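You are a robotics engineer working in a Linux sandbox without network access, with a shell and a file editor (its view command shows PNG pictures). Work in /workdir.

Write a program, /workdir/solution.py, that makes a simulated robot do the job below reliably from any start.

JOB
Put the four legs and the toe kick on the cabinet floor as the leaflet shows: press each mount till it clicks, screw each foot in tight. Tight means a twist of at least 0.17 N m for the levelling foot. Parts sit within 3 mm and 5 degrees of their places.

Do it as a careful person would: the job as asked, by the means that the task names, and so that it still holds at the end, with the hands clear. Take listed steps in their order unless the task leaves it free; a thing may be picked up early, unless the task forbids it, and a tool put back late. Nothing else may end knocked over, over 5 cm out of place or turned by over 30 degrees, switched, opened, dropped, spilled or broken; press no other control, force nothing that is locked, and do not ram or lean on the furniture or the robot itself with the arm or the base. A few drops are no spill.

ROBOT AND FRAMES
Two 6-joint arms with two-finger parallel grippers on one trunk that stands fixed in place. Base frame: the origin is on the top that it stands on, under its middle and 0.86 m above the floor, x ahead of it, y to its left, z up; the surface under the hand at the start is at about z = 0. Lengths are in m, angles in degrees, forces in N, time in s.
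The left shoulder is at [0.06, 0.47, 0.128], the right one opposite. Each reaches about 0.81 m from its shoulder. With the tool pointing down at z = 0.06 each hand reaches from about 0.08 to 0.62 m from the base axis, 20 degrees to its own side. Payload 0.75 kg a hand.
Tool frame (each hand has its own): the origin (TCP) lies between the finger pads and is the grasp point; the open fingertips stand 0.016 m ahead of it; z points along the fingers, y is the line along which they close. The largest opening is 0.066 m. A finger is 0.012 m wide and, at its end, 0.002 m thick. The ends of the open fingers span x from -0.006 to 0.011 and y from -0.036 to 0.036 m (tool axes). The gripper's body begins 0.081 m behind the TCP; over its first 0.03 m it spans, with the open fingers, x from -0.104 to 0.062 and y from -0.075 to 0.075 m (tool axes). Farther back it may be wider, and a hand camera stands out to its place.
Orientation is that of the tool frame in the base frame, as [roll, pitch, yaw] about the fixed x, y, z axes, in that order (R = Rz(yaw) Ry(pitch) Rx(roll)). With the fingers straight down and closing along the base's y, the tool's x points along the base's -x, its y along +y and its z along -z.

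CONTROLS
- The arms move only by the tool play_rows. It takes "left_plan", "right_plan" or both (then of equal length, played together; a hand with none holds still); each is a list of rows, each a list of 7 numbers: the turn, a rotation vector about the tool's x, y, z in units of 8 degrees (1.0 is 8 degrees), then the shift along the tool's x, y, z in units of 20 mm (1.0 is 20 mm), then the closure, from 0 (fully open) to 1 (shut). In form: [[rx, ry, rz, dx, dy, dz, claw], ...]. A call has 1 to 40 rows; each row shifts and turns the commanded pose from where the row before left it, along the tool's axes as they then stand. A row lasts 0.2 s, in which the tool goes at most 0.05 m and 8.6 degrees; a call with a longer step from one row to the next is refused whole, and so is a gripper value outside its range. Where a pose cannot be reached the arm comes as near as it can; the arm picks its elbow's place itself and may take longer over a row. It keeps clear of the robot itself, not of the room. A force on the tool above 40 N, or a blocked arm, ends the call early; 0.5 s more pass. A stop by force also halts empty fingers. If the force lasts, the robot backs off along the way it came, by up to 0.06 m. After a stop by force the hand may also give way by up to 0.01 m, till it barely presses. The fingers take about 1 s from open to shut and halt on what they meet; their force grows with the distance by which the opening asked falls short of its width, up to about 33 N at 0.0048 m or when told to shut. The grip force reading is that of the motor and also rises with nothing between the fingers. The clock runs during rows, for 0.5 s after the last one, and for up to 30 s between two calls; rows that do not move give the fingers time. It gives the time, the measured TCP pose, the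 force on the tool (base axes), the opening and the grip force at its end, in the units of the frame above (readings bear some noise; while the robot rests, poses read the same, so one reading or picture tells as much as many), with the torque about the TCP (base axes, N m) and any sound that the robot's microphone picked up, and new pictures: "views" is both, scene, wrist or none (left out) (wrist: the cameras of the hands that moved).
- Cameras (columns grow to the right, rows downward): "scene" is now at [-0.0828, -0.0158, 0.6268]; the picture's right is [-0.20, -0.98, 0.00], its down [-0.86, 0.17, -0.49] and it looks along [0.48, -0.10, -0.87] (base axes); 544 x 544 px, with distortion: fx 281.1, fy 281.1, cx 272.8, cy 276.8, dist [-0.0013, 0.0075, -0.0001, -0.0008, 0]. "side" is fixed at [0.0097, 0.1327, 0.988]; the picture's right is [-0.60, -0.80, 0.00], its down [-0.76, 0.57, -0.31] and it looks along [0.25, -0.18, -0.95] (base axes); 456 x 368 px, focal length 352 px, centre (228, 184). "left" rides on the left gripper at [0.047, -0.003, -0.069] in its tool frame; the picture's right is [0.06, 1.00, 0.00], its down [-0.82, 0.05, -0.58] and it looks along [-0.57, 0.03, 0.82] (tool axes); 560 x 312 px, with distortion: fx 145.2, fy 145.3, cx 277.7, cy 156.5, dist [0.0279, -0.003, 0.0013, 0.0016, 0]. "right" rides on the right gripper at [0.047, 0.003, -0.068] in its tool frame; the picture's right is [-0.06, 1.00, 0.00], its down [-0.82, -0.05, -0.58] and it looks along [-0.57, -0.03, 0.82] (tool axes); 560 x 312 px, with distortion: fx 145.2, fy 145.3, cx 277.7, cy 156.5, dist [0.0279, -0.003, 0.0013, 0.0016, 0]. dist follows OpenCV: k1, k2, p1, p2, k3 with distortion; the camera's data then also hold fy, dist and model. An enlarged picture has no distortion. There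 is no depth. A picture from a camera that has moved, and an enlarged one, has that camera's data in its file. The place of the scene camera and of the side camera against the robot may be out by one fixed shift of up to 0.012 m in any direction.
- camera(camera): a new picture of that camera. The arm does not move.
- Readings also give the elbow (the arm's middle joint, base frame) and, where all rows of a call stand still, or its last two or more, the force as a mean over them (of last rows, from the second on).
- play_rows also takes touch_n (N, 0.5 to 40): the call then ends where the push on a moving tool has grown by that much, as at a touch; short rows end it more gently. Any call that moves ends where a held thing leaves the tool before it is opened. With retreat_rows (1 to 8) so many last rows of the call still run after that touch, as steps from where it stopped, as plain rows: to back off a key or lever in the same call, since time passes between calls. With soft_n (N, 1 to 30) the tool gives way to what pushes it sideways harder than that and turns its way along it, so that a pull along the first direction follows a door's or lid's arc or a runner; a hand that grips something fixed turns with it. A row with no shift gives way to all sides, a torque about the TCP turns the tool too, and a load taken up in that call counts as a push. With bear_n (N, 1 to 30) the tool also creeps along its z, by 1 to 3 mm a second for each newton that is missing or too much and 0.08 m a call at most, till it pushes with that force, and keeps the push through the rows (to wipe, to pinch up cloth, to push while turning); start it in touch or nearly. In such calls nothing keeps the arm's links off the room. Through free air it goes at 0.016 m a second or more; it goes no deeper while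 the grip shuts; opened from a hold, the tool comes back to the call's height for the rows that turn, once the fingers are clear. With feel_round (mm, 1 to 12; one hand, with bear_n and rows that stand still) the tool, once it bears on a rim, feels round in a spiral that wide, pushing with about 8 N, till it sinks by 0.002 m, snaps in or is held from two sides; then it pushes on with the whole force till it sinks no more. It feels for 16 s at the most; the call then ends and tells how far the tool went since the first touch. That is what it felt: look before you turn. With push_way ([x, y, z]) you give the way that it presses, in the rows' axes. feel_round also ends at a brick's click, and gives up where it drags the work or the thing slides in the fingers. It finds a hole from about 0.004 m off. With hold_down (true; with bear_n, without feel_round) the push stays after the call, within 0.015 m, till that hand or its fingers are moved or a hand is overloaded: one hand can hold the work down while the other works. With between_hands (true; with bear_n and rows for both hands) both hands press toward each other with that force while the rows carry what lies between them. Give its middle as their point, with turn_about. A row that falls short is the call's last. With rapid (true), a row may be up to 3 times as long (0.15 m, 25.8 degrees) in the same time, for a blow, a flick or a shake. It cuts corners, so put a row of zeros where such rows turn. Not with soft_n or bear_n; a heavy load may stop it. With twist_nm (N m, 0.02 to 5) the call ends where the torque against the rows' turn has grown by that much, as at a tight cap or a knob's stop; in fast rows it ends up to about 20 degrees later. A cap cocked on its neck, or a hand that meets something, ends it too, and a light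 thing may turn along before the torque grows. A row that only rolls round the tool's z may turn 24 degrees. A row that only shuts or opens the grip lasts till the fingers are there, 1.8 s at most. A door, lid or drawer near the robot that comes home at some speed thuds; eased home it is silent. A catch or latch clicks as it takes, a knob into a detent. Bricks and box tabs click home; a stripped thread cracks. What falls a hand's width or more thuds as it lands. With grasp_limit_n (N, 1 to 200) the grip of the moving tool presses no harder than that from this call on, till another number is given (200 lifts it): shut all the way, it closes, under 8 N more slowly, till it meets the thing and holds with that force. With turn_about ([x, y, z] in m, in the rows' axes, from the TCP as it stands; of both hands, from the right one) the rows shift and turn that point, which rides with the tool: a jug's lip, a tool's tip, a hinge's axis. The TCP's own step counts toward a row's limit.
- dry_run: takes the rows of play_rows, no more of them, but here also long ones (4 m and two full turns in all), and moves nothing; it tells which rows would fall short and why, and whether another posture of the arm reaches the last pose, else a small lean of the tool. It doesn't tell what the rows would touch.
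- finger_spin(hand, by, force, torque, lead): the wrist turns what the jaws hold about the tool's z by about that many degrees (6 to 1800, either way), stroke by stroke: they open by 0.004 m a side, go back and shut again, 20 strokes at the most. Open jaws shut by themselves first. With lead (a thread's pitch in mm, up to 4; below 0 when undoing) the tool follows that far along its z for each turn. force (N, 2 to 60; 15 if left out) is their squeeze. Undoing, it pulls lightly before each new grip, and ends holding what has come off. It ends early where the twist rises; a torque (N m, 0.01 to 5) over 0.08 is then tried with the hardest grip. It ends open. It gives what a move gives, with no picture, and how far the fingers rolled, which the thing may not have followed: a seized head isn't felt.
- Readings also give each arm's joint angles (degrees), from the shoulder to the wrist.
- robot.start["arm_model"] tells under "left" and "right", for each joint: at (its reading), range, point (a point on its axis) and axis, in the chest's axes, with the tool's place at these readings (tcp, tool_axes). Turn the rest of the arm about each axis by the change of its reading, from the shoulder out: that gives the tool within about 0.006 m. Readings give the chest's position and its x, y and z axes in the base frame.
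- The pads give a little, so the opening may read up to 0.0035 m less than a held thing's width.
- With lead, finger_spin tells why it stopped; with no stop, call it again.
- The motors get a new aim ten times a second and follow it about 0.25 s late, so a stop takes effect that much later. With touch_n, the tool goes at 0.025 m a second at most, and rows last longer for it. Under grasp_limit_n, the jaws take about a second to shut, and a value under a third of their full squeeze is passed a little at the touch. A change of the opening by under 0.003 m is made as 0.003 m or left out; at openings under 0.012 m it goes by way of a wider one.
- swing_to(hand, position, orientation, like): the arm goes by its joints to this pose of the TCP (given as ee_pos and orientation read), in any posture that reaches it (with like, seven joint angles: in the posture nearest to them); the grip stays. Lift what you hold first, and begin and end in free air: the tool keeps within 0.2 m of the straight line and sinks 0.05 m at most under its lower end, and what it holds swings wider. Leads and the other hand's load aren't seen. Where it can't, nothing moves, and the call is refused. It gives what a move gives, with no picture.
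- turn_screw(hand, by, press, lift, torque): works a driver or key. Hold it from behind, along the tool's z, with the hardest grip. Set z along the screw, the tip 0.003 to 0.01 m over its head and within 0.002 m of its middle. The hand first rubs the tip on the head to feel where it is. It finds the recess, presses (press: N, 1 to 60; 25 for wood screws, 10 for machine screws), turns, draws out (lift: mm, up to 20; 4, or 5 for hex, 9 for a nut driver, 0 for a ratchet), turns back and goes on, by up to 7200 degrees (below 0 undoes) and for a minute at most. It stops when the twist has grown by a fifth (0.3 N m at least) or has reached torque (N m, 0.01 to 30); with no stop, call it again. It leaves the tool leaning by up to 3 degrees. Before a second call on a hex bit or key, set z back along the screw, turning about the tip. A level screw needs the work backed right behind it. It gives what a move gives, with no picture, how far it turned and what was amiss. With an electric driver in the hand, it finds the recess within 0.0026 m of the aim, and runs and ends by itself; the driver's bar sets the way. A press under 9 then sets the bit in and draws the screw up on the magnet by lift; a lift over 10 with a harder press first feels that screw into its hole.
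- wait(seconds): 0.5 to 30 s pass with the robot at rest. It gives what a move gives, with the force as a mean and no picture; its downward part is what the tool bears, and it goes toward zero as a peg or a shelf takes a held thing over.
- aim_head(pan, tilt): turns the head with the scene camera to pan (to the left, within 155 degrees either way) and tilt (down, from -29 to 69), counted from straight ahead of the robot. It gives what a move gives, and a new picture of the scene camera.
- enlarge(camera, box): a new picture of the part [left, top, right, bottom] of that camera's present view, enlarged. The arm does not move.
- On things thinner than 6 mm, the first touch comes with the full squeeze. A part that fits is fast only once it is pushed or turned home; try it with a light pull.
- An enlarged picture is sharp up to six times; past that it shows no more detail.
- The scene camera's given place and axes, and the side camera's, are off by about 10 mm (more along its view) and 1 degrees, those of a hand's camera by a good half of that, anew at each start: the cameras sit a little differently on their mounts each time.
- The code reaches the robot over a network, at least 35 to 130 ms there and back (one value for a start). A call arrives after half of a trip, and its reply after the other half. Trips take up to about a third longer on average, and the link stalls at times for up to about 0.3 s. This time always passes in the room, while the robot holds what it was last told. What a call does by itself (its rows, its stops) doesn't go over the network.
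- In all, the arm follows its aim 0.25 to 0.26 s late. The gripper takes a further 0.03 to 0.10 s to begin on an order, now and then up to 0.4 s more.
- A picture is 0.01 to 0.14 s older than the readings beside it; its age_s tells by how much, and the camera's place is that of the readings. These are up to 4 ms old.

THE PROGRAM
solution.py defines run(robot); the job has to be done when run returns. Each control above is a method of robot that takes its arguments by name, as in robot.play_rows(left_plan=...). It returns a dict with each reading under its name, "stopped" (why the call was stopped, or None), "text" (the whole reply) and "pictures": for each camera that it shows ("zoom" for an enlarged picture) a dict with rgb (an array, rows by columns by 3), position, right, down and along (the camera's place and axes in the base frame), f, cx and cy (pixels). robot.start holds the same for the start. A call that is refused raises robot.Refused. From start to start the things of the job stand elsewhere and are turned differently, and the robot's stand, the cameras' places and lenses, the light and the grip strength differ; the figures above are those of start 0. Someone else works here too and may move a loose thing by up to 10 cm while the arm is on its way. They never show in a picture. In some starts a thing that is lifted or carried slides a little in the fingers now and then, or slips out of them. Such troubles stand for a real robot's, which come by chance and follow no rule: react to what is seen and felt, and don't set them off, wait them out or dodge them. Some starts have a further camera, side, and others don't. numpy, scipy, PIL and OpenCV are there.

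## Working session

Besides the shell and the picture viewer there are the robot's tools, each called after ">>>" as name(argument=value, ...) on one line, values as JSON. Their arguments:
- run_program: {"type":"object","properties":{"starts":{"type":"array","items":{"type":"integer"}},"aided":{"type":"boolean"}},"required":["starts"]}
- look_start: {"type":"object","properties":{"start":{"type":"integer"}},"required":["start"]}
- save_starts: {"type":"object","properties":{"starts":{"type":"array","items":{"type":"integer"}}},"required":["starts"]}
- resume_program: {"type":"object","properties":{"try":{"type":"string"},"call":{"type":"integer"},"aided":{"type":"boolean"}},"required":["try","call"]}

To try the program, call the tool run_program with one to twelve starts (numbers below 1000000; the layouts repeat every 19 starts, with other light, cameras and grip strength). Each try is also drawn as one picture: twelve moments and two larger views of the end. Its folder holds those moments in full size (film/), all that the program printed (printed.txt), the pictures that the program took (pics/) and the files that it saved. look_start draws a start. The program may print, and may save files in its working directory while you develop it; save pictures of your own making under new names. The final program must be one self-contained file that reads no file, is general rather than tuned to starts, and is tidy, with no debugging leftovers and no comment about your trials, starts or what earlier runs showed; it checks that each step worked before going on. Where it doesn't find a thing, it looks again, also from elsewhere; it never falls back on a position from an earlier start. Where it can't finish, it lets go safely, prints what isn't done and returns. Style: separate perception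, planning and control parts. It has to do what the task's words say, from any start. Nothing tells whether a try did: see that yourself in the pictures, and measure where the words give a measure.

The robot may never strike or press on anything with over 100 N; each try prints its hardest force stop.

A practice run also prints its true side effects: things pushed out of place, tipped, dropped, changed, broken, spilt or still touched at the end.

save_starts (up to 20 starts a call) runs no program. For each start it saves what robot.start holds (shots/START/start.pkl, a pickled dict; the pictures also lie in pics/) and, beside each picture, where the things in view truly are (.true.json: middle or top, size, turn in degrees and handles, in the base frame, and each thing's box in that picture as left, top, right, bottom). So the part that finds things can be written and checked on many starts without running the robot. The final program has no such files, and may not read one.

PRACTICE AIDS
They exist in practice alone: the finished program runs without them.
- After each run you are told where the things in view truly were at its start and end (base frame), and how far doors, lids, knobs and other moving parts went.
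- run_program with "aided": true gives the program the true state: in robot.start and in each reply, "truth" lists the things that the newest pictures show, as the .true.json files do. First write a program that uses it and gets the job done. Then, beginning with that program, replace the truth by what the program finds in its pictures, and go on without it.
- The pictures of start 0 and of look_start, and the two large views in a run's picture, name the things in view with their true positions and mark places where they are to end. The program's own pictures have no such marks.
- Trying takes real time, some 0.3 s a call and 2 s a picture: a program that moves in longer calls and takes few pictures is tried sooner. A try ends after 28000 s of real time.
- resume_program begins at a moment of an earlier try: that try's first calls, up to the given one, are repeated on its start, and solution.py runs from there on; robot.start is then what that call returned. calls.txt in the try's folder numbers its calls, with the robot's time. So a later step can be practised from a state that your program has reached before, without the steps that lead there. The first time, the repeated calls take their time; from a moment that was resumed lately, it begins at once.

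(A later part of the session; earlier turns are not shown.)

>>> run_program(starts=[312,313,314,315,316,317,318,319,320,321,322,323])

```text
start 312: the program ran to its end; ended at 1169 s after 962 calls; force stops 0; side effects: none; picture: runs/049_start312/film.png
truly, at the start (base frame, m): cabinet floor panel middle [0.283, 0.06, 0.023], turned -91.0 degrees; leg tube middle [0.339, 0.246, 0.054], turned 85.0 degrees; leg tube middle [0.337, -0.123, 0.054], turned 48.0 degrees; leg tube middle [0.357, 0.334, 0.054], turned -172.0 degrees; leg tube middle [0.268, -0.116, 0.054], turned 175.0 degrees; toe kick middle [0.455, 0.056, 0.054], turned -91.0 degrees; leg mount middle [0.2, 0.258, 0.035], turned -91.0 degrees; levelling foot middle [0.415, 0.254, 0.032], turned -91.0 degrees; leg mount middle [0.158, -0.179, 0.034], turned 156.0 degrees; levelling foot middle [0.385, -0.198, 0.03], turned -86.0 degrees; leg mount middle [0.255, 0.318, 0.035], turned -91.0 degrees; levelling foot middle [0.498, 0.325, 0.032], turned -158.0 degrees; leg mount middle [0.244, -0.198, 0.035], turned -91.0 degrees; levelling foot middle [0.488, -0.203, 0.031], turned -7.0 degrees; plinth legs kit board middle [0.327, 0.059, 0.018], turned -91.0 degrees; cup hinge middle [0.57, 0.435, 0.022], turned -95.0 degrees
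truly, at the end (base frame, m): cabinet floor panel middle [0.285, 0.059, 0.023], turned -91.0 degrees; leg tube middle [0.332, 0.158, 0.078], turned -98.0 degrees; leg tube middle [0.327, -0.042, 0.078], turned -153.0 degrees; leg tube middle [0.207, 0.161, 0.078], turned -83.0 degrees; leg tube middle [0.202, -0.038, 0.078], turned 31.0 degrees; toe kick middle [0.345, 0.058, 0.072], turned -92.0 degrees; leg mount middle [0.207, 0.161, 0.041], turned -106.0 degrees; levelling foot middle [0.332, 0.158, 0.114], turned 64.0 degrees; leg mount middle [0.202, -0.039, 0.041], turned 136.0 degrees; levelling foot middle [0.203, -0.038, 0.114], turned 141.0 degrees; leg mount middle [0.332, 0.158, 0.041], turned -106.0 degrees; levelling foot middle [0.207, 0.161, 0.114], turned -69.0 degrees; leg mount middle [0.327, -0.042, 0.041], turned -101.0 degrees; levelling foot middle [0.327, -0.042, 0.114], turned 117.0 degrees; bored cabinet door middle [0.325, 0.65, 0.01], turned -90.0 degrees; cup hinge middle [0.57, 0.435, 0.022], turned -95.0 degrees
mount: done
tube: done
toe kick: done
foot: done

start 313: the program ran to its end; ended at 911 s after 688 calls; force stops 0; side effects: none; picture: runs/049_start313/film.png
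truly, at the start (base frame, m): cabinet floor panel middle [0.216, 0.028, 0.023], turned 178.0 degrees; leg tube middle [0.441, 0.111, 0.054], turned 173.0 degrees; leg tube middle [0.515, -0.135, 0.054], turned -48.0 degrees; leg tube middle [0.584, 0.24, 0.042], turned -68.0 degrees; leg tube middle [0.412, 0.035, 0.054], turned 12.0 degrees; toe kick middle [0.512, 0.06, 0.054], turned -90.0 degrees; leg mount middle [0.26, 0.206, 0.034], turned 71.0 degrees; levelling foot middle [0.436, 0.248, 0.031], turned -107.0 degrees; leg mount middle [0.218, -0.19, 0.034], turned -54.0 degrees; levelling foot middle [0.424, -0.112, 0.03], turned 31.0 degrees; leg mount middle [0.351, 0.335, 0.034], turned -119.0 degrees; levelling foot middle [0.499, 0.386, 0.017], turned 138.0 degrees; leg mount middle [0.406, -0.207, 0.034], turned -80.0 degrees; levelling foot middle [0.523, -0.198, 0.032], turned -90.0 degrees; plinth legs kit board middle [0.385, 0.06, 0.018], turned -90.0 degrees; plinth legs leaflet middle [0.685, 0.06, 0.133], turned -90.0 degrees
truly, at the end (base frame, m): cabinet floor panel middle [0.321, 0.109, 0.023], turned 179.0 degrees; leg tube middle [0.422, 0.188, 0.078], turned -176.0 degrees; leg tube middle [0.22, 0.064, 0.078], turned -17.0 degrees; leg tube middle [0.421, 0.063, 0.078], turned -27.0 degrees; leg tube middle [0.222, 0.19, 0.078], turned 5.0 degrees; toe kick middle [0.32, 0.049, 0.102], turned 179.0 degrees; leg mount middle [0.422, 0.188, 0.04], turned 73.0 degrees; levelling foot middle [0.421, 0.3, 0.03], turned -108.0 degrees; leg mount middle [0.42, 0.063, 0.04], turned -57.0 degrees; levelling foot middle [0.424, -0.112, 0.03], turned 31.0 degrees; leg mount middle [0.222, 0.19, 0.04], turned -143.0 degrees; levelling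 foot middle [0.499, 0.386, 0.017], turned 138.0 degrees; leg mount middle [0.22, 0.065, 0.04], turned -66.0 degrees; levelling foot middle [0.523, -0.198, 0.031], turned -90.0 degrees; bored cabinet door middle [0.375, 0.65, 0.01], turned -90.0 degrees
Trouble: no arm can press on the toe kick.
Trouble: no arm can press on the toe kick.
Trouble: no arm can press on the toe kick.
Trouble: no arm can press on the toe kick.
Trouble: no arm can press on the toe kick.
Trouble: no arm can press on the toe kick.
Trouble: no arm can press on the toe kick.
Trouble: no arm can press on the toe kick.
Trouble: no arm can press on the toe kick.
Trouble: no arm can press on the toe kick.
Trouble: no arm can press on the toe kick.
mount: done
tube: done
toe kick: 1 not fitted
foot: 4 not fitted

start 314: the program ran to its end; ended at 1785 s after 1340 calls; force stops 0; side effects: none; picture: runs/049_start314/film.png
truly, at the start (base frame, m): cabinet floor panel middle [0.273, 0.06, 0.023], turned 90.0 degrees; leg tube middle [0.453, 0.009, 0.054], turned 107.0 degrees; leg tube middle [0.381, -0.137, 0.054], turned 99.0 degrees; leg tube middle [0.431, 0.09, 0.054], turned 158.0 degrees; leg tube middle [0.219, -0.21, 0.054], turned -136.0 degrees; toe kick middle [0.512, 0.06, 0.054], turned -90.0 degrees; leg mount middle [0.19, 0.241, 0.02], turned 97.0 degrees; levelling foot middle [0.469, 0.257, 0.032], turned -90.0 degrees; leg mount middle [0.173, -0.118, 0.026], turned 118.0 degrees; levelling foot middle [0.469, -0.137, 0.032], turned -90.0 degrees; leg mount middle [0.322, 0.343, 0.036], turned 126.0 degrees; levelling foot middle [0.569, 0.312, 0.023], turned -115.0 degrees; leg mount middle [0.307, -0.198, 0.035], turned -90.0 degrees; levelling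 foot middle [0.523, -0.198, 0.032], turned -90.0 degrees; plinth legs kit board middle [0.385, 0.06, 0.018], turned -90.0 degrees; plinth legs leaflet middle [0.678, 0.052, 0.133], turned -91.0 degrees
truly, at the end (base frame, m): cabinet floor panel middle [0.273, 0.061, 0.023], turned 90.0 degrees; leg tube middle [0.229, 0.161, 0.078], turned 128.0 degrees; leg tube middle [0.352, -0.039, 0.078], turned -90.0 degrees; leg tube middle [0.353, 0.161, 0.078], turned 120.0 degrees; leg tube middle [0.227, -0.039, 0.078], turned -118.0 degrees; toe kick middle [0.214, 0.061, 0.072], turned 89.0 degrees; leg mount middle [0.354, 0.161, 0.041], turned 138.0 degrees; levelling foot middle [0.353, 0.161, 0.114], turned -148.0 degrees; leg mount middle [0.352, -0.039, 0.041], turned -160.0 degrees; levelling foot middle [0.352, -0.039, 0.114], turned 103.0 degrees; leg mount middle [0.229, 0.161, 0.041], turned 77.0 degrees; levelling foot middle [0.229, 0.161, 0.114], turned 89.0 degrees; leg mount middle [0.227, -0.039, 0.041], turned -131.0 degrees; levelling foot middle [0.227, -0.039, 0.114], turned -10.0 degrees; bored cabinet door middle [0.375, 0.65, 0.01], turned -90.0 degrees
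Trouble: the hand met something on its way.
Trouble: the leg leans.
Trouble: the leg leans.
Trouble: the hand met something on its way.
mount: done
tube: done
toe kick: done
foot: done

start 315: the program ran to its end; ended at 1192 s after 903 calls; force stops 0; side effects: none; picture: runs/049_start315/film.png
truly, at the start (base frame, m): cabinet floor panel middle [0.291, 0.06, 0.023], turned -90.0 degrees; leg tube middle [0.297, 0.234, 0.054], turned -9.0 degrees; leg tube middle [0.364, -0.138, 0.054], turned -1.0 degrees; leg tube middle [0.342, 0.32, 0.054], turned -77.0 degrees; leg tube middle [0.402, -0.204, 0.054], turned -52.0 degrees; toe kick middle [0.462, 0.06, 0.054], turned -90.0 degrees; leg mount middle [0.171, 0.257, 0.034], turned -13.0 degrees; levelling foot middle [0.419, 0.257, 0.032], turned -90.0 degrees; leg mount middle [0.203, -0.137, 0.035], turned -90.0 degrees; levelling foot middle [0.419, -0.137, 0.032], turned -90.0 degrees; leg mount middle [0.257, 0.318, 0.035], turned -90.0 degrees; levelling foot middle [0.473, 0.318, 0.032], turned -90.0 degrees; leg mount middle [0.191, -0.257, 0.024], turned -153.0 degrees; levelling foot middle [0.473, -0.198, 0.032], turned -90.0 degrees; plinth legs kit board middle [0.335, 0.06, 0.018], turned -90.0 degrees; plinth legs leaflet middle [0.621, 0.054, 0.133], turned -90.0 degrees
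truly, at the end (base frame, m): cabinet floor panel middle [0.29, 0.061, 0.023], turned -90.0 degrees; leg tube middle [0.334, 0.161, 0.078], turned 129.0 degrees; leg tube middle [0.336, -0.039, 0.078], turned 153.0 degrees; leg tube middle [0.21, 0.161, 0.078], turned 121.0 degrees; leg tube middle [0.211, -0.039, 0.078], turned -127.0 degrees; toe kick middle [0.349, 0.061, 0.072], turned -90.0 degrees; leg mount middle [0.21, 0.161, 0.041], turned -30.0 degrees; levelling foot middle [0.21, 0.161, 0.114], turned 96.0 degrees; leg mount middle [0.211, -0.039, 0.041], turned -108.0 degrees; levelling foot middle [0.211, -0.039, 0.114], turned 170.0 degrees; leg mount middle [0.335, 0.161, 0.041], turned -115.0 degrees; levelling foot middle [0.334, 0.161, 0.114], turned -26.0 degrees; leg mount middle [0.336, -0.039, 0.041], turned -52.0 degrees; levelling foot middle [0.336, -0.039, 0.114], turned 132.0 degrees; bored cabinet door middle [0.325, 0.65, 0.01], turned -90.0 degrees; cup hinge middle [0.57, 0.435, 0.022], turned -94.0 degrees
mount: done
tube: done
toe kick: done
foot: done

start 316: the program ran to its end; ended at 1702 s after 1281 calls; force stops 0; side effects: none; picture: runs/049_start316/film.png
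truly, at the start (base frame, m): cabinet floor panel middle [0.287, 0.014, 0.023], turned -91.0 degrees; leg tube middle [0.485, 0.195, 0.054], turned 31.0 degrees; leg tube middle [0.232, -0.18, 0.054], turned 44.0 degrees; leg tube middle [0.35, 0.263, 0.054], turned -147.0 degrees; leg tube middle [0.496, -0.184, 0.054], turned 99.0 degrees; toe kick middle [0.458, 0.012, 0.054], turned -91.0 degrees; leg mount middle [0.146, 0.26, 0.02], turned -117.0 degrees; levelling foot middle [0.417, 0.21, 0.032], turned -91.0 degrees; leg mount middle [0.161, -0.236, 0.034], turned 94.0 degrees; levelling foot middle [0.412, -0.184, 0.032], turned -91.0 degrees; leg mount middle [0.279, 0.221, 0.034], turned -24.0 degrees; levelling foot middle [0.472, 0.27, 0.032], turned -91.0 degrees; leg mount middle [0.25, -0.243, 0.035], turned -91.0 degrees; levelling foot middle [0.512, -0.252, 0.022], turned -87.0 degrees; plinth legs kit board middle [0.331, 0.014, 0.018], turned -91.0 degrees; plinth legs leaflet middle [0.633, 0.04, 0.133], turned -91.0 degrees
truly, at the end (base frame, m): cabinet floor panel middle [0.287, 0.014, 0.023], turned -91.0 degrees; leg tube middle [0.333, 0.113, 0.078], turned 110.0 degrees; leg tube middle [0.206, -0.085, 0.078], turned 101.0 degrees; leg tube middle [0.208, 0.115, 0.078], turned 36.0 degrees; leg tube middle [0.331, -0.087, 0.078], turned 111.0 degrees; toe kick middle [0.346, 0.012, 0.072], turned -91.0 degrees; leg mount middle [0.333, 0.113, 0.041], turned -75.0 degrees; levelling foot middle [0.333, 0.113, 0.114], turned -60.0 degrees; leg mount middle [0.206, -0.085, 0.041], turned 81.0 degrees; levelling foot middle [0.206, -0.085, 0.114], turned -10.0 degrees; leg mount middle [0.208, 0.115, 0.041], turned -44.0 degrees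; levelling foot middle [0.208, 0.115, 0.114], turned 76.0 degrees; leg mount middle [0.331, -0.087, 0.041], turned -78.0 degrees; levelling foot middle [0.514, -0.255, 0.017], turned -142.0 degrees; bored cabinet door middle [0.325, 0.6, 0.01], turned -90.0 degrees; cup hinge middle [0.567, 0.458, 0.022], turned -92.0 degrees
Trouble: the foot is not in the fingers.
Trouble: the foot is not where it seemed to be.
Trouble: the foot is not where it seemed to be.
Trouble: the foot is not where it seemed to be.
Trouble: a part cannot be found.
Trouble: a part cannot be found.
Trouble: a part cannot be found.
Trouble: a part cannot be found.
Trouble: a part cannot be found.
Trouble: a part cannot be found.
Trouble: the foot is not where it seemed to be.
mount: done
tube: done
toe kick: done
foot: 1 not fitted

start 317: the program ran to its end; ended at 1315 s after 1010 calls; force stops 0; side effects: none; picture: runs/049_start317/film.png
truly, at the start (base frame, m): cabinet floor panel middle [0.291, 0.01, 0.023], turned -90.0 degrees; leg tube middle [0.361, 0.198, 0.054], turned -88.0 degrees; leg tube middle [0.357, -0.193, 0.054], turned -73.0 degrees; leg tube middle [0.4, 0.273, 0.054], turned -108.0 degrees; leg tube middle [0.119, -0.254, 0.015], turned 95.0 degrees; toe kick middle [0.458, 0.019, 0.054], turned 89.0 degrees; leg mount middle [0.183, 0.327, 0.025], turned 138.0 degrees; levelling foot middle [0.419, 0.207, 0.032], turned -90.0 degrees; leg mount middle [0.236, -0.208, 0.035], turned 58.0 degrees; levelling foot middle [0.419, -0.187, 0.032], turned -90.0 degrees; leg mount middle [0.284, 0.292, 0.036], turned 99.0 degrees; levelling foot middle [0.494, 0.213, 0.03], turned -75.0 degrees; leg mount middle [0.362, -0.26, 0.034], turned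 -79.0 degrees; levelling foot middle [0.441, -0.271, 0.031], turned 19.0 degrees; plinth legs kit board middle [0.335, 0.01, 0.018], turned -90.0 degrees; cup hinge middle [0.57, 0.385, 0.022], turned -94.0 degrees
truly, at the end (base frame, m): cabinet floor panel middle [0.291, 0.011, 0.023], turned -90.0 degrees; leg tube middle [0.336, 0.111, 0.078], turned -112.0 degrees; leg tube middle [0.211, -0.089, 0.078], turned -54.0 degrees; leg tube middle [0.212, 0.111, 0.078], turned -71.0 degrees; leg tube middle [0.335, -0.089, 0.078], turned 67.0 degrees; toe kick middle [0.351, 0.011, 0.072], turned -90.0 degrees; leg mount middle [0.336, 0.111, 0.041], turned 98.0 degrees; levelling foot middle [0.212, 0.111, 0.114], turned -34.0 degrees; leg mount middle [0.211, -0.089, 0.041], turned 56.0 degrees; levelling foot middle [0.211, -0.089, 0.114], turned -65.0 degrees; leg mount middle [0.211, 0.111, 0.041], turned 50.0 degrees; levelling foot middle [0.336, 0.111, 0.114], turned -64.0 degrees; leg mount middle [0.336, -0.089, 0.041], turned -81.0 degrees; levelling foot middle [0.335, -0.089, 0.114], turned -10.0 degrees; bored cabinet door middle [0.325, 0.6, 0.01], turned -90.0 degrees; cup hinge middle [0.567, 0.458, 0.022], turned -92.0 degrees
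Trouble: the hand met something on its way.
mount: done
tube: done
toe kick: done
foot: done

start 318: the program ran to its end; ended at 1240 s after 985 calls; force stops 0; side effects: none; picture: runs/049_start318/film.png
truly, at the start (base frame, m): cabinet floor panel middle [0.295, 0.009, 0.023], turned -90.0 degrees; leg tube middle [0.355, 0.209, 0.054], turned 173.0 degrees; leg tube middle [0.347, -0.264, 0.054], turned 147.0 degrees; leg tube middle [0.355, 0.282, 0.054], turned -138.0 degrees; leg tube middle [0.407, -0.249, 0.054], turned -160.0 degrees; toe kick middle [0.467, 0.007, 0.054], turned -90.0 degrees; leg mount middle [0.155, 0.236, 0.026], turned 137.0 degrees; levelling foot middle [0.425, 0.205, 0.032], turned -90.0 degrees; leg mount middle [0.206, -0.188, 0.035], turned -90.0 degrees; levelling foot middle [0.422, -0.189, 0.032], turned -90.0 degrees; leg mount middle [0.263, 0.267, 0.035], turned -90.0 degrees; levelling foot middle [0.479, 0.265, 0.032], turned -90.0 degrees; leg mount middle [0.302, -0.19, 0.034], turned -135.0 degrees; levelling foot middle [0.503, -0.265, 0.031], turned 95.0 degrees; plinth legs kit board middle [0.339, 0.008, 0.018], turned -90.0 degrees; plinth legs leaflet middle [0.635, 0.01, 0.133], turned -90.0 degrees
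truly, at the end (base frame, m): cabinet floor panel middle [0.295, 0.008, 0.023], turned -91.0 degrees; leg tube middle [0.342, 0.107, 0.078], turned 82.0 degrees; leg tube middle [0.214, -0.09, 0.078], turned -126.0 degrees; leg tube middle [0.217, 0.11, 0.078], turned 146.0 degrees; leg tube middle [0.338, -0.093, 0.078], turned -156.0 degrees; toe kick middle [0.355, 0.006, 0.072], turned -91.0 degrees; leg mount middle [0.342, 0.107, 0.041], turned -134.0 degrees; levelling foot middle [0.217, 0.11, 0.114], turned -179.0 degrees; leg mount middle [0.339, -0.093, 0.041], turned -111.0 degrees; levelling foot middle [0.338, -0.093, 0.114], turned -94.0 degrees; leg mount middle [0.217, 0.11, 0.041], turned -116.0 degrees; levelling foot middle [0.342, 0.107, 0.114], turned 115.0 degrees; leg mount middle [0.214, -0.09, 0.041], turned -129.0 degrees; levelling foot middle [0.214, -0.09, 0.114], turned -168.0 degrees; bored cabinet door middle [0.325, 0.6, 0.01], turned -90.0 degrees; cup hinge middle [0.567, 0.458, 0.022], turned -92.0 degrees
mount: done
tube: done
toe kick: done
foot: done

start 319: the program ran to its end; ended at 1392 s after 1002 calls; force stops 0; side effects: none; picture: runs/049_start319/film.png
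truly, at the start (base frame, m): cabinet floor panel middle [0.291, -0.04, 0.023], turned -90.0 degrees; leg tube middle [0.287, 0.152, 0.054], turned 133.0 degrees; leg tube middle [0.486, -0.239, 0.054], turned -74.0 degrees; leg tube middle [0.365, 0.218, 0.054], turned -90.0 degrees; leg tube middle [0.318, -0.313, 0.054], turned -117.0 degrees; toe kick middle [0.462, -0.04, 0.054], turned -90.0 degrees; leg mount middle [0.146, 0.192, 0.02], turned -155.0 degrees; levelling foot middle [0.419, 0.157, 0.032], turned -90.0 degrees; leg mount middle [0.18, -0.281, 0.034], turned -178.0 degrees; levelling foot middle [0.419, -0.237, 0.032], turned -90.0 degrees; leg mount middle [0.276, 0.295, 0.02], turned -69.0 degrees; levelling foot middle [0.519, 0.215, 0.023], turned 145.0 degrees; leg mount middle [0.257, -0.298, 0.035], turned -90.0 degrees; levelling foot middle [0.491, -0.324, 0.033], turned -30.0 degrees; plinth legs kit board middle [0.335, -0.04, 0.018], turned -90.0 degrees; plinth legs leaflet middle [0.635, -0.04, 0.133], turned -90.0 degrees
truly, at the end (base frame, m): cabinet floor panel middle [0.288, -0.04, 0.023], turned -91.0 degrees; leg tube middle [0.335, 0.059, 0.078], turned 106.0 degrees; leg tube middle [0.332, -0.141, 0.078], turned -19.0 degrees; leg tube middle [0.209, 0.061, 0.078], turned -130.0 degrees; leg tube middle [0.207, -0.139, 0.078], turned 8.0 degrees; toe kick middle [0.348, -0.041, 0.072], turned -91.0 degrees; leg mount middle [0.21, 0.061, 0.041], turned -159.0 degrees; levelling foot middle [0.209, 0.06, 0.115], turned -132.0 degrees; leg mount middle [0.207, -0.139, 0.041], turned -174.0 degrees; levelling foot middle [0.332, -0.141, 0.114], turned -43.0 degrees; leg mount middle [0.335, 0.06, 0.041], turned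 -79.0 degrees; levelling foot middle [0.335, 0.059, 0.114], turned 135.0 degrees; leg mount middle [0.332, -0.14, 0.041], turned -106.0 degrees; levelling foot middle [0.207, -0.139, 0.114], turned 117.0 degrees; bored cabinet door middle [0.325, 0.55, 0.01], turned -90.0 degrees; cup hinge middle [0.567, 0.408, 0.022], turned -92.0 degrees
mount: done
tube: done
toe kick: done
foot: done

start 320: the program ran to its end; ended at 1270 s after 1002 calls; force stops 0; side effects: none; picture: runs/049_start320/film.png
truly, at the start (base frame, m): cabinet floor panel middle [0.323, 0.04, 0.023], turned -91.0 degrees; leg tube middle [0.513, 0.247, 0.054], turned -102.0 degrees; leg tube middle [0.375, -0.141, 0.054], turned -123.0 degrees; leg tube middle [0.201, 0.236, 0.054], turned 160.0 degrees; leg tube middle [0.408, -0.216, 0.054], turned -169.0 degrees; toe kick middle [0.495, 0.037, 0.054], turned -91.0 degrees; leg mount middle [0.274, 0.263, 0.035], turned 147.0 degrees; levelling foot middle [0.454, 0.235, 0.032], turned -91.0 degrees; leg mount middle [0.232, -0.156, 0.035], turned -91.0 degrees; levelling foot middle [0.448, -0.159, 0.032], turned -91.0 degrees; leg mount middle [0.22, 0.36, 0.024], turned -172.0 degrees; levelling foot middle [0.465, 0.309, 0.03], turned -85.0 degrees; leg mount middle [0.329, -0.22, 0.034], turned 99.0 degrees; levelling foot middle [0.515, -0.189, 0.031], turned 2.0 degrees; plinth legs kit board middle [0.367, 0.039, 0.018], turned -91.0 degrees; plinth legs leaflet middle [0.668, 0.08, 0.133], turned -87.0 degrees
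truly, at the end (base frame, m): cabinet floor panel middle [0.326, 0.04, 0.023], turned -91.0 degrees; leg tube middle [0.373, 0.139, 0.078], turned 61.0 degrees; leg tube middle [0.369, -0.061, 0.078], turned 115.0 degrees; leg tube middle [0.248, 0.142, 0.078], turned 175.0 degrees; leg tube middle [0.244, -0.058, 0.078], turned -117.0 degrees; toe kick middle [0.386, 0.038, 0.072], turned -91.0 degrees; leg mount middle [0.248, 0.142, 0.041], turned 144.0 degrees; levelling foot middle [0.373, 0.139, 0.114], turned 73.0 degrees; leg mount middle [0.244, -0.058, 0.041], turned -108.0 degrees; levelling foot middle [0.369, -0.061, 0.114], turned 141.0 degrees; leg mount middle [0.373, 0.139, 0.041], turned 124.0 degrees; levelling foot middle [0.248, 0.142, 0.114], turned -110.0 degrees; leg mount middle [0.369, -0.061, 0.041], turned 112.0 degrees; levelling foot middle [0.244, -0.058, 0.114], turned 47.0 degrees; bored cabinet door middle [0.375, 0.65, 0.01], turned -90.0 degrees
Trouble: the mount is not where it seemed to be.
mount: done
tube: done
toe kick: done
foot: done

start 321: the program ran to its end; ended at 1299 s after 998 calls; force stops 0; side effects: none; picture: runs/049_start321/film.png
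truly, at the start (base frame, m): cabinet floor panel middle [0.341, -0.09, 0.023], turned -90.0 degrees; leg tube middle [0.349, 0.096, 0.054], turned 56.0 degrees; leg tube middle [0.396, -0.291, 0.054], turned 105.0 degrees; leg tube middle [0.529, 0.117, 0.054], turned 114.0 degrees; leg tube middle [0.415, -0.348, 0.054], turned -90.0 degrees; toe kick middle [0.512, -0.09, 0.054], turned -90.0 degrees; leg mount middle [0.253, 0.107, 0.035], turned -90.0 degrees; levelling foot middle [0.469, 0.107, 0.032], turned -90.0 degrees; leg mount middle [0.2, -0.296, 0.027], turned 44.0 degrees; levelling foot middle [0.469, -0.287, 0.032], turned -90.0 degrees; leg mount middle [0.321, 0.193, 0.036], turned -173.0 degrees; levelling foot middle [0.48, 0.19, 0.03], turned -84.0 degrees; leg mount middle [0.32, -0.319, 0.034], turned 67.0 degrees; levelling foot middle [0.552, -0.354, 0.031], turned 128.0 degrees; plinth legs kit board middle [0.385, -0.09, 0.018], turned -90.0 degrees; plinth legs leaflet middle [0.671, -0.075, 0.133], turned -90.0 degrees
truly, at the end (base frame, m): cabinet floor panel middle [0.314, -0.055, 0.023], turned -90.0 degrees; leg tube middle [0.234, 0.045, 0.078], turned 99.0 degrees; leg tube middle [0.358, -0.156, 0.078], turned 21.0 degrees; leg tube middle [0.359, 0.044, 0.078], turned 54.0 degrees; leg tube middle [0.233, -0.155, 0.078], turned 88.0 degrees; toe kick middle [0.373, -0.056, 0.072], turned -90.0 degrees; leg mount middle [0.234, 0.045, 0.04], turned -104.0 degrees; levelling foot middle [0.234, 0.045, 0.114], turned -54.0 degrees; leg mount middle [0.358, -0.156, 0.04], turned -61.0 degrees; levelling foot middle [0.358, -0.156, 0.114], turned -173.0 degrees; leg mount middle [0.359, 0.044, 0.04], turned 172.0 degrees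; levelling foot middle [0.359, 0.044, 0.114], turned -150.0 degrees; leg mount middle [0.233, -0.155, 0.04], turned 66.0 degrees; levelling foot middle [0.233, -0.155, 0.114], turned -67.0 degrees; bored cabinet door middle [0.375, 0.5, 0.01], turned -90.0 degrees
mount: done
tube: done
toe kick: done
foot: done

start 322: the program ran to its end; ended at 1715 s after 1155 calls; force stops 0; side effects: none; picture: runs/049_start322/film.png
truly, at the start (base frame, m): cabinet floor panel middle [0.338, 0.07, 0.023], turned -89.0 degrees; leg tube middle [0.347, 0.297, 0.054], turned 174.0 degrees; leg tube middle [0.361, -0.127, 0.054], turned -89.0 degrees; leg tube middle [0.398, 0.337, 0.054], turned 86.0 degrees; leg tube middle [0.385, -0.178, 0.054], turned 123.0 degrees; toe kick middle [0.51, 0.073, 0.054], turned -89.0 degrees; leg mount middle [0.247, 0.266, 0.035], turned -89.0 degrees; levelling foot middle [0.463, 0.269, 0.032], turned -89.0 degrees; leg mount middle [0.184, -0.118, 0.025], turned 50.0 degrees; levelling foot middle [0.538, -0.114, 0.03], turned 101.0 degrees; leg mount middle [0.267, 0.349, 0.036], turned -97.0 degrees; levelling foot middle [0.511, 0.357, 0.033], turned -81.0 degrees; leg mount middle [0.308, -0.188, 0.035], turned -89.0 degrees; levelling foot middle [0.524, -0.185, 0.032], turned -89.0 degrees; plinth legs kit board middle [0.382, 0.071, 0.018], turned -89.0 degrees; cup hinge middle [0.62, 0.435, 0.022], turned -94.0 degrees
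truly, at the end (base frame, m): cabinet floor panel middle [0.325, 0.052, 0.023], turned -83.0 degrees; leg tube middle [0.358, 0.157, 0.078], turned -170.0 degrees; leg tube middle [0.382, -0.041, 0.078], turned 107.0 degrees; leg tube middle [0.233, 0.142, 0.078], turned -164.0 degrees; leg tube middle [0.258, -0.057, 0.078], turned -45.0 degrees; toe kick middle [0.384, 0.06, 0.072], turned -83.0 degrees; leg mount middle [0.234, 0.142, 0.041], turned -108.0 degrees; levelling foot middle [0.358, 0.157, 0.114], turned -59.0 degrees; leg mount middle [0.382, -0.042, 0.041], turned -89.0 degrees; levelling foot middle [0.382, -0.041, 0.114], turned -61.0 degrees; leg mount middle [0.358, 0.157, 0.041], turned -110.0 degrees; levelling foot middle [0.233, 0.142, 0.114], turned -138.0 degrees; leg mount middle [0.258, -0.057, 0.041], turned -80.0 degrees; levelling foot middle [0.258, -0.057, 0.114], turned 125.0 degrees; bored cabinet door middle [0.375, 0.65, 0.01], turned -90.0 degrees
Trouble: the left arm did not get where it should.
Trouble: the foot is not in the fingers.
Trouble: the foot is not where it seemed to be.
mount: done
tube: done
toe kick: done
foot: done

start 323: the program ran to its end; ended at 1228 s after 962 calls; force stops 0; side effects: none; picture: runs/049_start323/film.png
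truly, at the start (base frame, m): cabinet floor panel middle [0.291, -0.09, 0.023], turned -90.0 degrees; leg tube middle [0.36, 0.101, 0.054], turned 120.0 degrees; leg tube middle [0.28, -0.284, 0.054], turned -117.0 degrees; leg tube middle [0.258, 0.117, 0.054], turned -136.0 degrees; leg tube middle [0.341, -0.283, 0.054], turned -33.0 degrees; toe kick middle [0.462, -0.09, 0.054], turned -90.0 degrees; leg mount middle [0.15, 0.121, 0.027], turned -136.0 degrees; levelling foot middle [0.419, 0.107, 0.032], turned -90.0 degrees; leg mount middle [0.203, -0.287, 0.035], turned -90.0 degrees; levelling foot middle [0.419, -0.287, 0.032], turned -90.0 degrees; leg mount middle [0.277, 0.193, 0.036], turned -88.0 degrees; levelling foot middle [0.409, 0.187, 0.03], turned 35.0 degrees; leg mount middle [0.205, -0.364, 0.034], turned 117.0 degrees; levelling foot middle [0.473, -0.348, 0.032], turned -90.0 degrees; plinth legs kit board middle [0.335, -0.09, 0.018], turned -90.0 degrees; plinth legs leaflet middle [0.623, -0.094, 0.133], turned -92.0 degrees
truly, at the end (base frame, m): cabinet floor panel middle [0.292, -0.09, 0.023], turned -90.0 degrees; leg tube middle [0.337, 0.01, 0.078], turned -159.0 degrees; leg tube middle [0.212, -0.19, 0.078], turned -100.0 degrees; leg tube middle [0.212, 0.01, 0.078], turned 11.0 degrees; leg tube middle [0.337, -0.19, 0.078], turned -64.0 degrees; toe kick middle [0.351, -0.091, 0.072], turned -90.0 degrees; leg mount middle [0.337, 0.01, 0.041], turned -45.0 degrees; levelling foot middle [0.212, 0.011, 0.115], turned 50.0 degrees; leg mount middle [0.212, -0.19, 0.041], turned -95.0 degrees; levelling foot middle [0.337, -0.19, 0.114], turned -134.0 degrees; leg mount middle [0.212, 0.01, 0.041], turned -139.0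 degrees; levelling foot middle [0.337, 0.01, 0.114], turned 52.0 degrees; leg mount middle [0.337, -0.19, 0.041], turned 93.0 degrees; levelling foot middle [0.212, -0.19, 0.114], turned -42.0 degrees; bored cabinet door middle [0.325, 0.5, 0.01], turned -90.0 degrees; cup hinge middle [0.567, 0.358, 0.022], turned -92.0 degrees
mount: done
tube: done
toe kick: done
foot: done
```

```bash
cd /workdir
grep -n "def press_home" -B1 -A32 src/80_job.py; grep -n "def grip_placed" -A16 src/80_job.py; grep -n "def from_above" -A26 src/60_planning.py; grep -n "    def insert" -A52 src/80_job.py; sed -n 110,135p src/60_planning.py
```

```text
301-
302:    def press_home(self, seat):
303-        """Presses a placed part down with the shut fingers, the toe kick toward its higher end."""
304-        top = grasp(seat.shape, 0)[:3, 3] * [1, 1, 0] + (seat.shape.half + FINGERTIP + 0.004) * UP
305-        if seat.shape is KICK:
306-            top[0] = np.clip(2 * self.table.placed[seat][2, 0], -0.08, 0.08)
307-        move = self.attempt = self.planner.from_above(seat, frame(None, top), 0)
308-        if move.cost == np.inf:
309-            raise Trouble(f'no arm can press on the {seat.shape.name}')
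310-        arm = self.arms[move.side]
311-        arm.set_opening(0.04)
312-        self.go(arm, self.planner.hover(arm.side, move.pose, 0.04))
313-        self.check_seat(arm, seat)
314-        place = apply(self.table.part(seat).pose, top)
315-        pose = frame(move.pose[:3, :3], place - 0.0025 * move.pose[:3, 0])
316-        arm.grip(0)
317-        self.go(arm, backed(pose, 0.02))
318-        self.close_in(arm, pose, 0.02)
319-        arm.heard = ''
320-        arm.press(raised(pose, -0.025 - self.table.standing_out(seat)), 15 if seat.shape is KICK else 30,
321-                  lambda: 'snap' in arm.heard)
322-        arm.relax()
323-        self.withdraw(arm, 0.06 * UP)
324-        arm.grip(0.04)
325-        self.check_home(arm, seat)
326-
327-    def grip_placed(self, seat, move):
328-        """Measures a placed round part and grips it from above; returns the arm."""
329-        arm, self.attempt = self.arms[move.side], move
330-        arm.set_opening(move.opening)
331-        self.go(arm, self.planner.hover(arm.side, move.pose, move.opening))
332-        self.check_seat(arm, seat)
333-        pose = frame(move.pose[:3, :3], apply(self.table.part(seat).pose, grasp(seat.shape, 0)[:3, 3]))
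334-        self.go(arm, backed(pose, 0.035))
327:    def grip_placed(self, seat, move):
328-        """Measures a placed round part and grips it from above; returns the arm."""
329-        arm, self.attempt = self.arms[move.side], move
330-        arm.set_opening(move.opening)
331-        self.go(arm, self.planner.hover(arm.side, move.pose, move.opening))
332-        self.check_seat(arm, seat)
333-        pose = frame(move.pose[:3, :3], apply(self.table.part(seat).pose, grasp(seat.shape, 0)[:3, 3]))
334-        self.go(arm, backed(pose, 0.035))
335-        self.close_in(arm, pose)
336-        arm.grip(0)
337-        if not arm.holds(FITTINGS[seat.shape].width):
338-            arm.grip(move.opening)
339-            raise Trouble(f'the fingers missed the {seat.shape.name}')
340-        return arm
341-
342-    def twist_home(self, seat):
343-        """Grips a tube that has stuck on its way down, sets it upright and twists it home."""
214:    def from_above(self, seat, hold, width):
215-        """The best way to bring the upright tool to a placed part; hold is its pose in the part's frame."""
216-        body = self.table.part(seat)
217-        place = apply(body.pose, hold[:3, 3])
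218-        yaws = yaw_of(body.pose) + rad([0, 180] if seat.shape is KICK else np.arange(0, 360, 15))
219-        others = [other for other in self.table.everything if not other.same(body)]
220-        return cheapest(self.best_pose(side, [pointing_down(place, yaw) for yaw in yaws], width, 0.02, others)
221-                        for side in SIDES)
222-
223-    def stroke(self, seat):
224-        """The arm to screw a foot in, the wrist's angle at which to begin a stroke, and the stroke's length."""
225-        body = self.table.part(seat)
226-        place = body.place + grasp(FOOT, 0)[:3, 3]
227-        others = [other for other in self.table.everything if not other.same(body)]
228-        rolls, options = np.arange(-165, 166, 15), []
229-        for side, arm in self.arms.items():
230-            joints = self.upright(side, raised(frame(None, place), 0.015)[:3, 3], 0)
231-            if joints is not None:
232-                poses = [shifted(arm.model.pose(np.r_[joints[:5], rad(roll)]), -0.018 * UP) for roll in rolls]
233-                free = np.r_[0, clearance(carried(poses, HAND_POINTS), others) > 0.004, 0]
234-                for first, end in np.flatnonzero(np.diff(free)).reshape(-1, 2):
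235-                    options.append((end - first - 20 * self.reach(side, place), side, rolls[first], rolls[end - 1]))
236-        if not options:
237-            raise Trouble('no arm can turn the foot')
238-        _, side, first, last = max(options)
239-        return side, rad(first), last - first
240-
262:    def insert(self, arm, move):
263-        """Puts the held part into its seat and pushes it down."""
264-        table, seat, pose = self.table, move.aim, move.pose
265-        shape, travel, (force, depth) = seat.shape, FITTINGS[seat.shape].travel, PRESSES[seat.shape]
266-        if shape is TUBE:  # A hard push from a leaning tool would wedge it.
267-            force = np.interp(180 - tilt_of(pose), [25, 40], [force, 12])
268-        for again in range(3):
269-            pose, target = self.line_up(arm, seat, pose), table.target(seat)
270-            arm.heard = ''
271-            if shape is KICK or again:
272-                arm.wriggle(raised(pose, travel - (0.006 if shape is KICK else 0.003)))
273-            arm.press(pose, force, lambda: 'snap' in arm.heard, target[:3, 3] if shape is TUBE else None)
274-            lowest = arm.pose[2, 3]
275-            arm.relax()
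276-            self.eyes.look_in_hand(arm)
277-            placed = raised(arm.pose, min(0, lowest + 0.001 - arm.pose[2, 3])) @ table.held[arm.side].pose
278-            if placed[2, 3] - target[2, 3] < travel - depth or not arm.holds(FITTINGS[shape].width):
279-                break
280-            self.withdraw(arm, (travel + 0.015) * UP)
281-        else:
282-            raise Trouble(f'the {shape.name} would not go in')
283-        table.placed[seat] = inverse(table.panel.pose) @ placed
284-        self.let_go(arm, move.opening)
285-        self.check_seat(arm, seat)
286-        if table.standing_out(seat) < 0.0018 and shape is not FOOT and (shape is not MOUNT or 'snap' in arm.heard):
287-            table.home.add(seat)
288-
289-    def check_seat(self, arm, seat):
290-        self.eyes.look_at_panel(arm)
291-        if not self.eyes.look_at_placed(arm, seat):
292-            self.table.unseen[seat] += 1
293-            raise Trouble(f'the {seat.shape.name} is not in its seat')
294-        del self.table.unseen[seat]
295-
296-    def check_home(self, arm, seat):
297-        self.check_seat(arm, seat)
298-        if self.table.standing_out(seat) > 0.0022:
299-            raise Trouble(f'the {seat.shape.name} does not go down')
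300-        self.table.home.add(seat)
301-
302-    def press_home(self, seat):
303-        """Presses a placed part down with the shut fingers, the toe kick toward its higher end."""
304-        top = grasp(seat.shape, 0)[:3, 3] * [1, 1, 0] + (seat.shape.half + FINGERTIP + 0.004) * UP
305-        if seat.shape is KICK:
306-            top[0] = np.clip(2 * self.table.placed[seat][2, 0], -0.08, 0.08)
307-        move = self.attempt = self.planner.from_above(seat, frame(None, top), 0)
308-        if move.cost == np.inf:
309-            raise Trouble(f'no arm can press on the {seat.shape.name}')
310-        arm = self.arms[move.side]
311-        arm.set_opening(0.04)
312-        self.go(arm, self.planner.hover(arm.side, move.pose, 0.04))
313-        self.check_seat(arm, seat)
314-        place = apply(self.table.part(seat).pose, top)
    def best_pose(self, side, poses, width, rise, obstacles, steepest=62):
        """The best of the tool poses at which to grip or let go of a thing of that width.

        The hand has to get there along its fingers, and straight down from the height rise."""
        poses = np.array([pose for pose in poses if tilt_of(pose) > 180 - steepest])
        costs = np.array([self.strain(side, pose) + 0.8 * ((180 - tilt_of(pose)) / 45) ** 2 for pose in poses])
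        if not np.isfinite(costs).any():
            return Move()
        poses, costs = poses[np.isfinite(costs)], costs[np.isfinite(costs)]
        ways = [[pose, backed(pose, 0.015), backed(pose, 0.035), raised(pose, rise / 2), raised(pose, rise)]
                for pose in poses]
        costs += [0.5 * max(self.strain(side, way[2]), self.strain(side, way[4])) + self.caution(side, way[0])
                  for way in ways]
        moves, tightest = [], -0.001 * min(1 + len(self.failed), 4)
        for spare, extra, least in ((0.022, 0, 0.002), (0.011, 0.8, 0.002), (0.007, 3, tightest)):
            opening = min(width + spare, FULL_GAP)
            room = clearance(carried(ways, hand_points(opening)), obstacles).min(1)
            totals = costs + extra + np.where(room < least, np.inf, 3 * (1 - np.minimum(room / 0.016, 1)) ** 2)
            moves.append(Move(totals.min(), side, poses[totals.argmin()], opening))
            if cheapest(moves).cost < costs.min() + (0.8 if not extra else 3):
                break
        return cheapest(moves)

    def seat_for(self, side, held, seats):
        """The best way to put a held part into one of the seats."""
        fitting, obstacles, back = FITTINGS[held.shape], self.table.everything, inverse(held.pose)
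```

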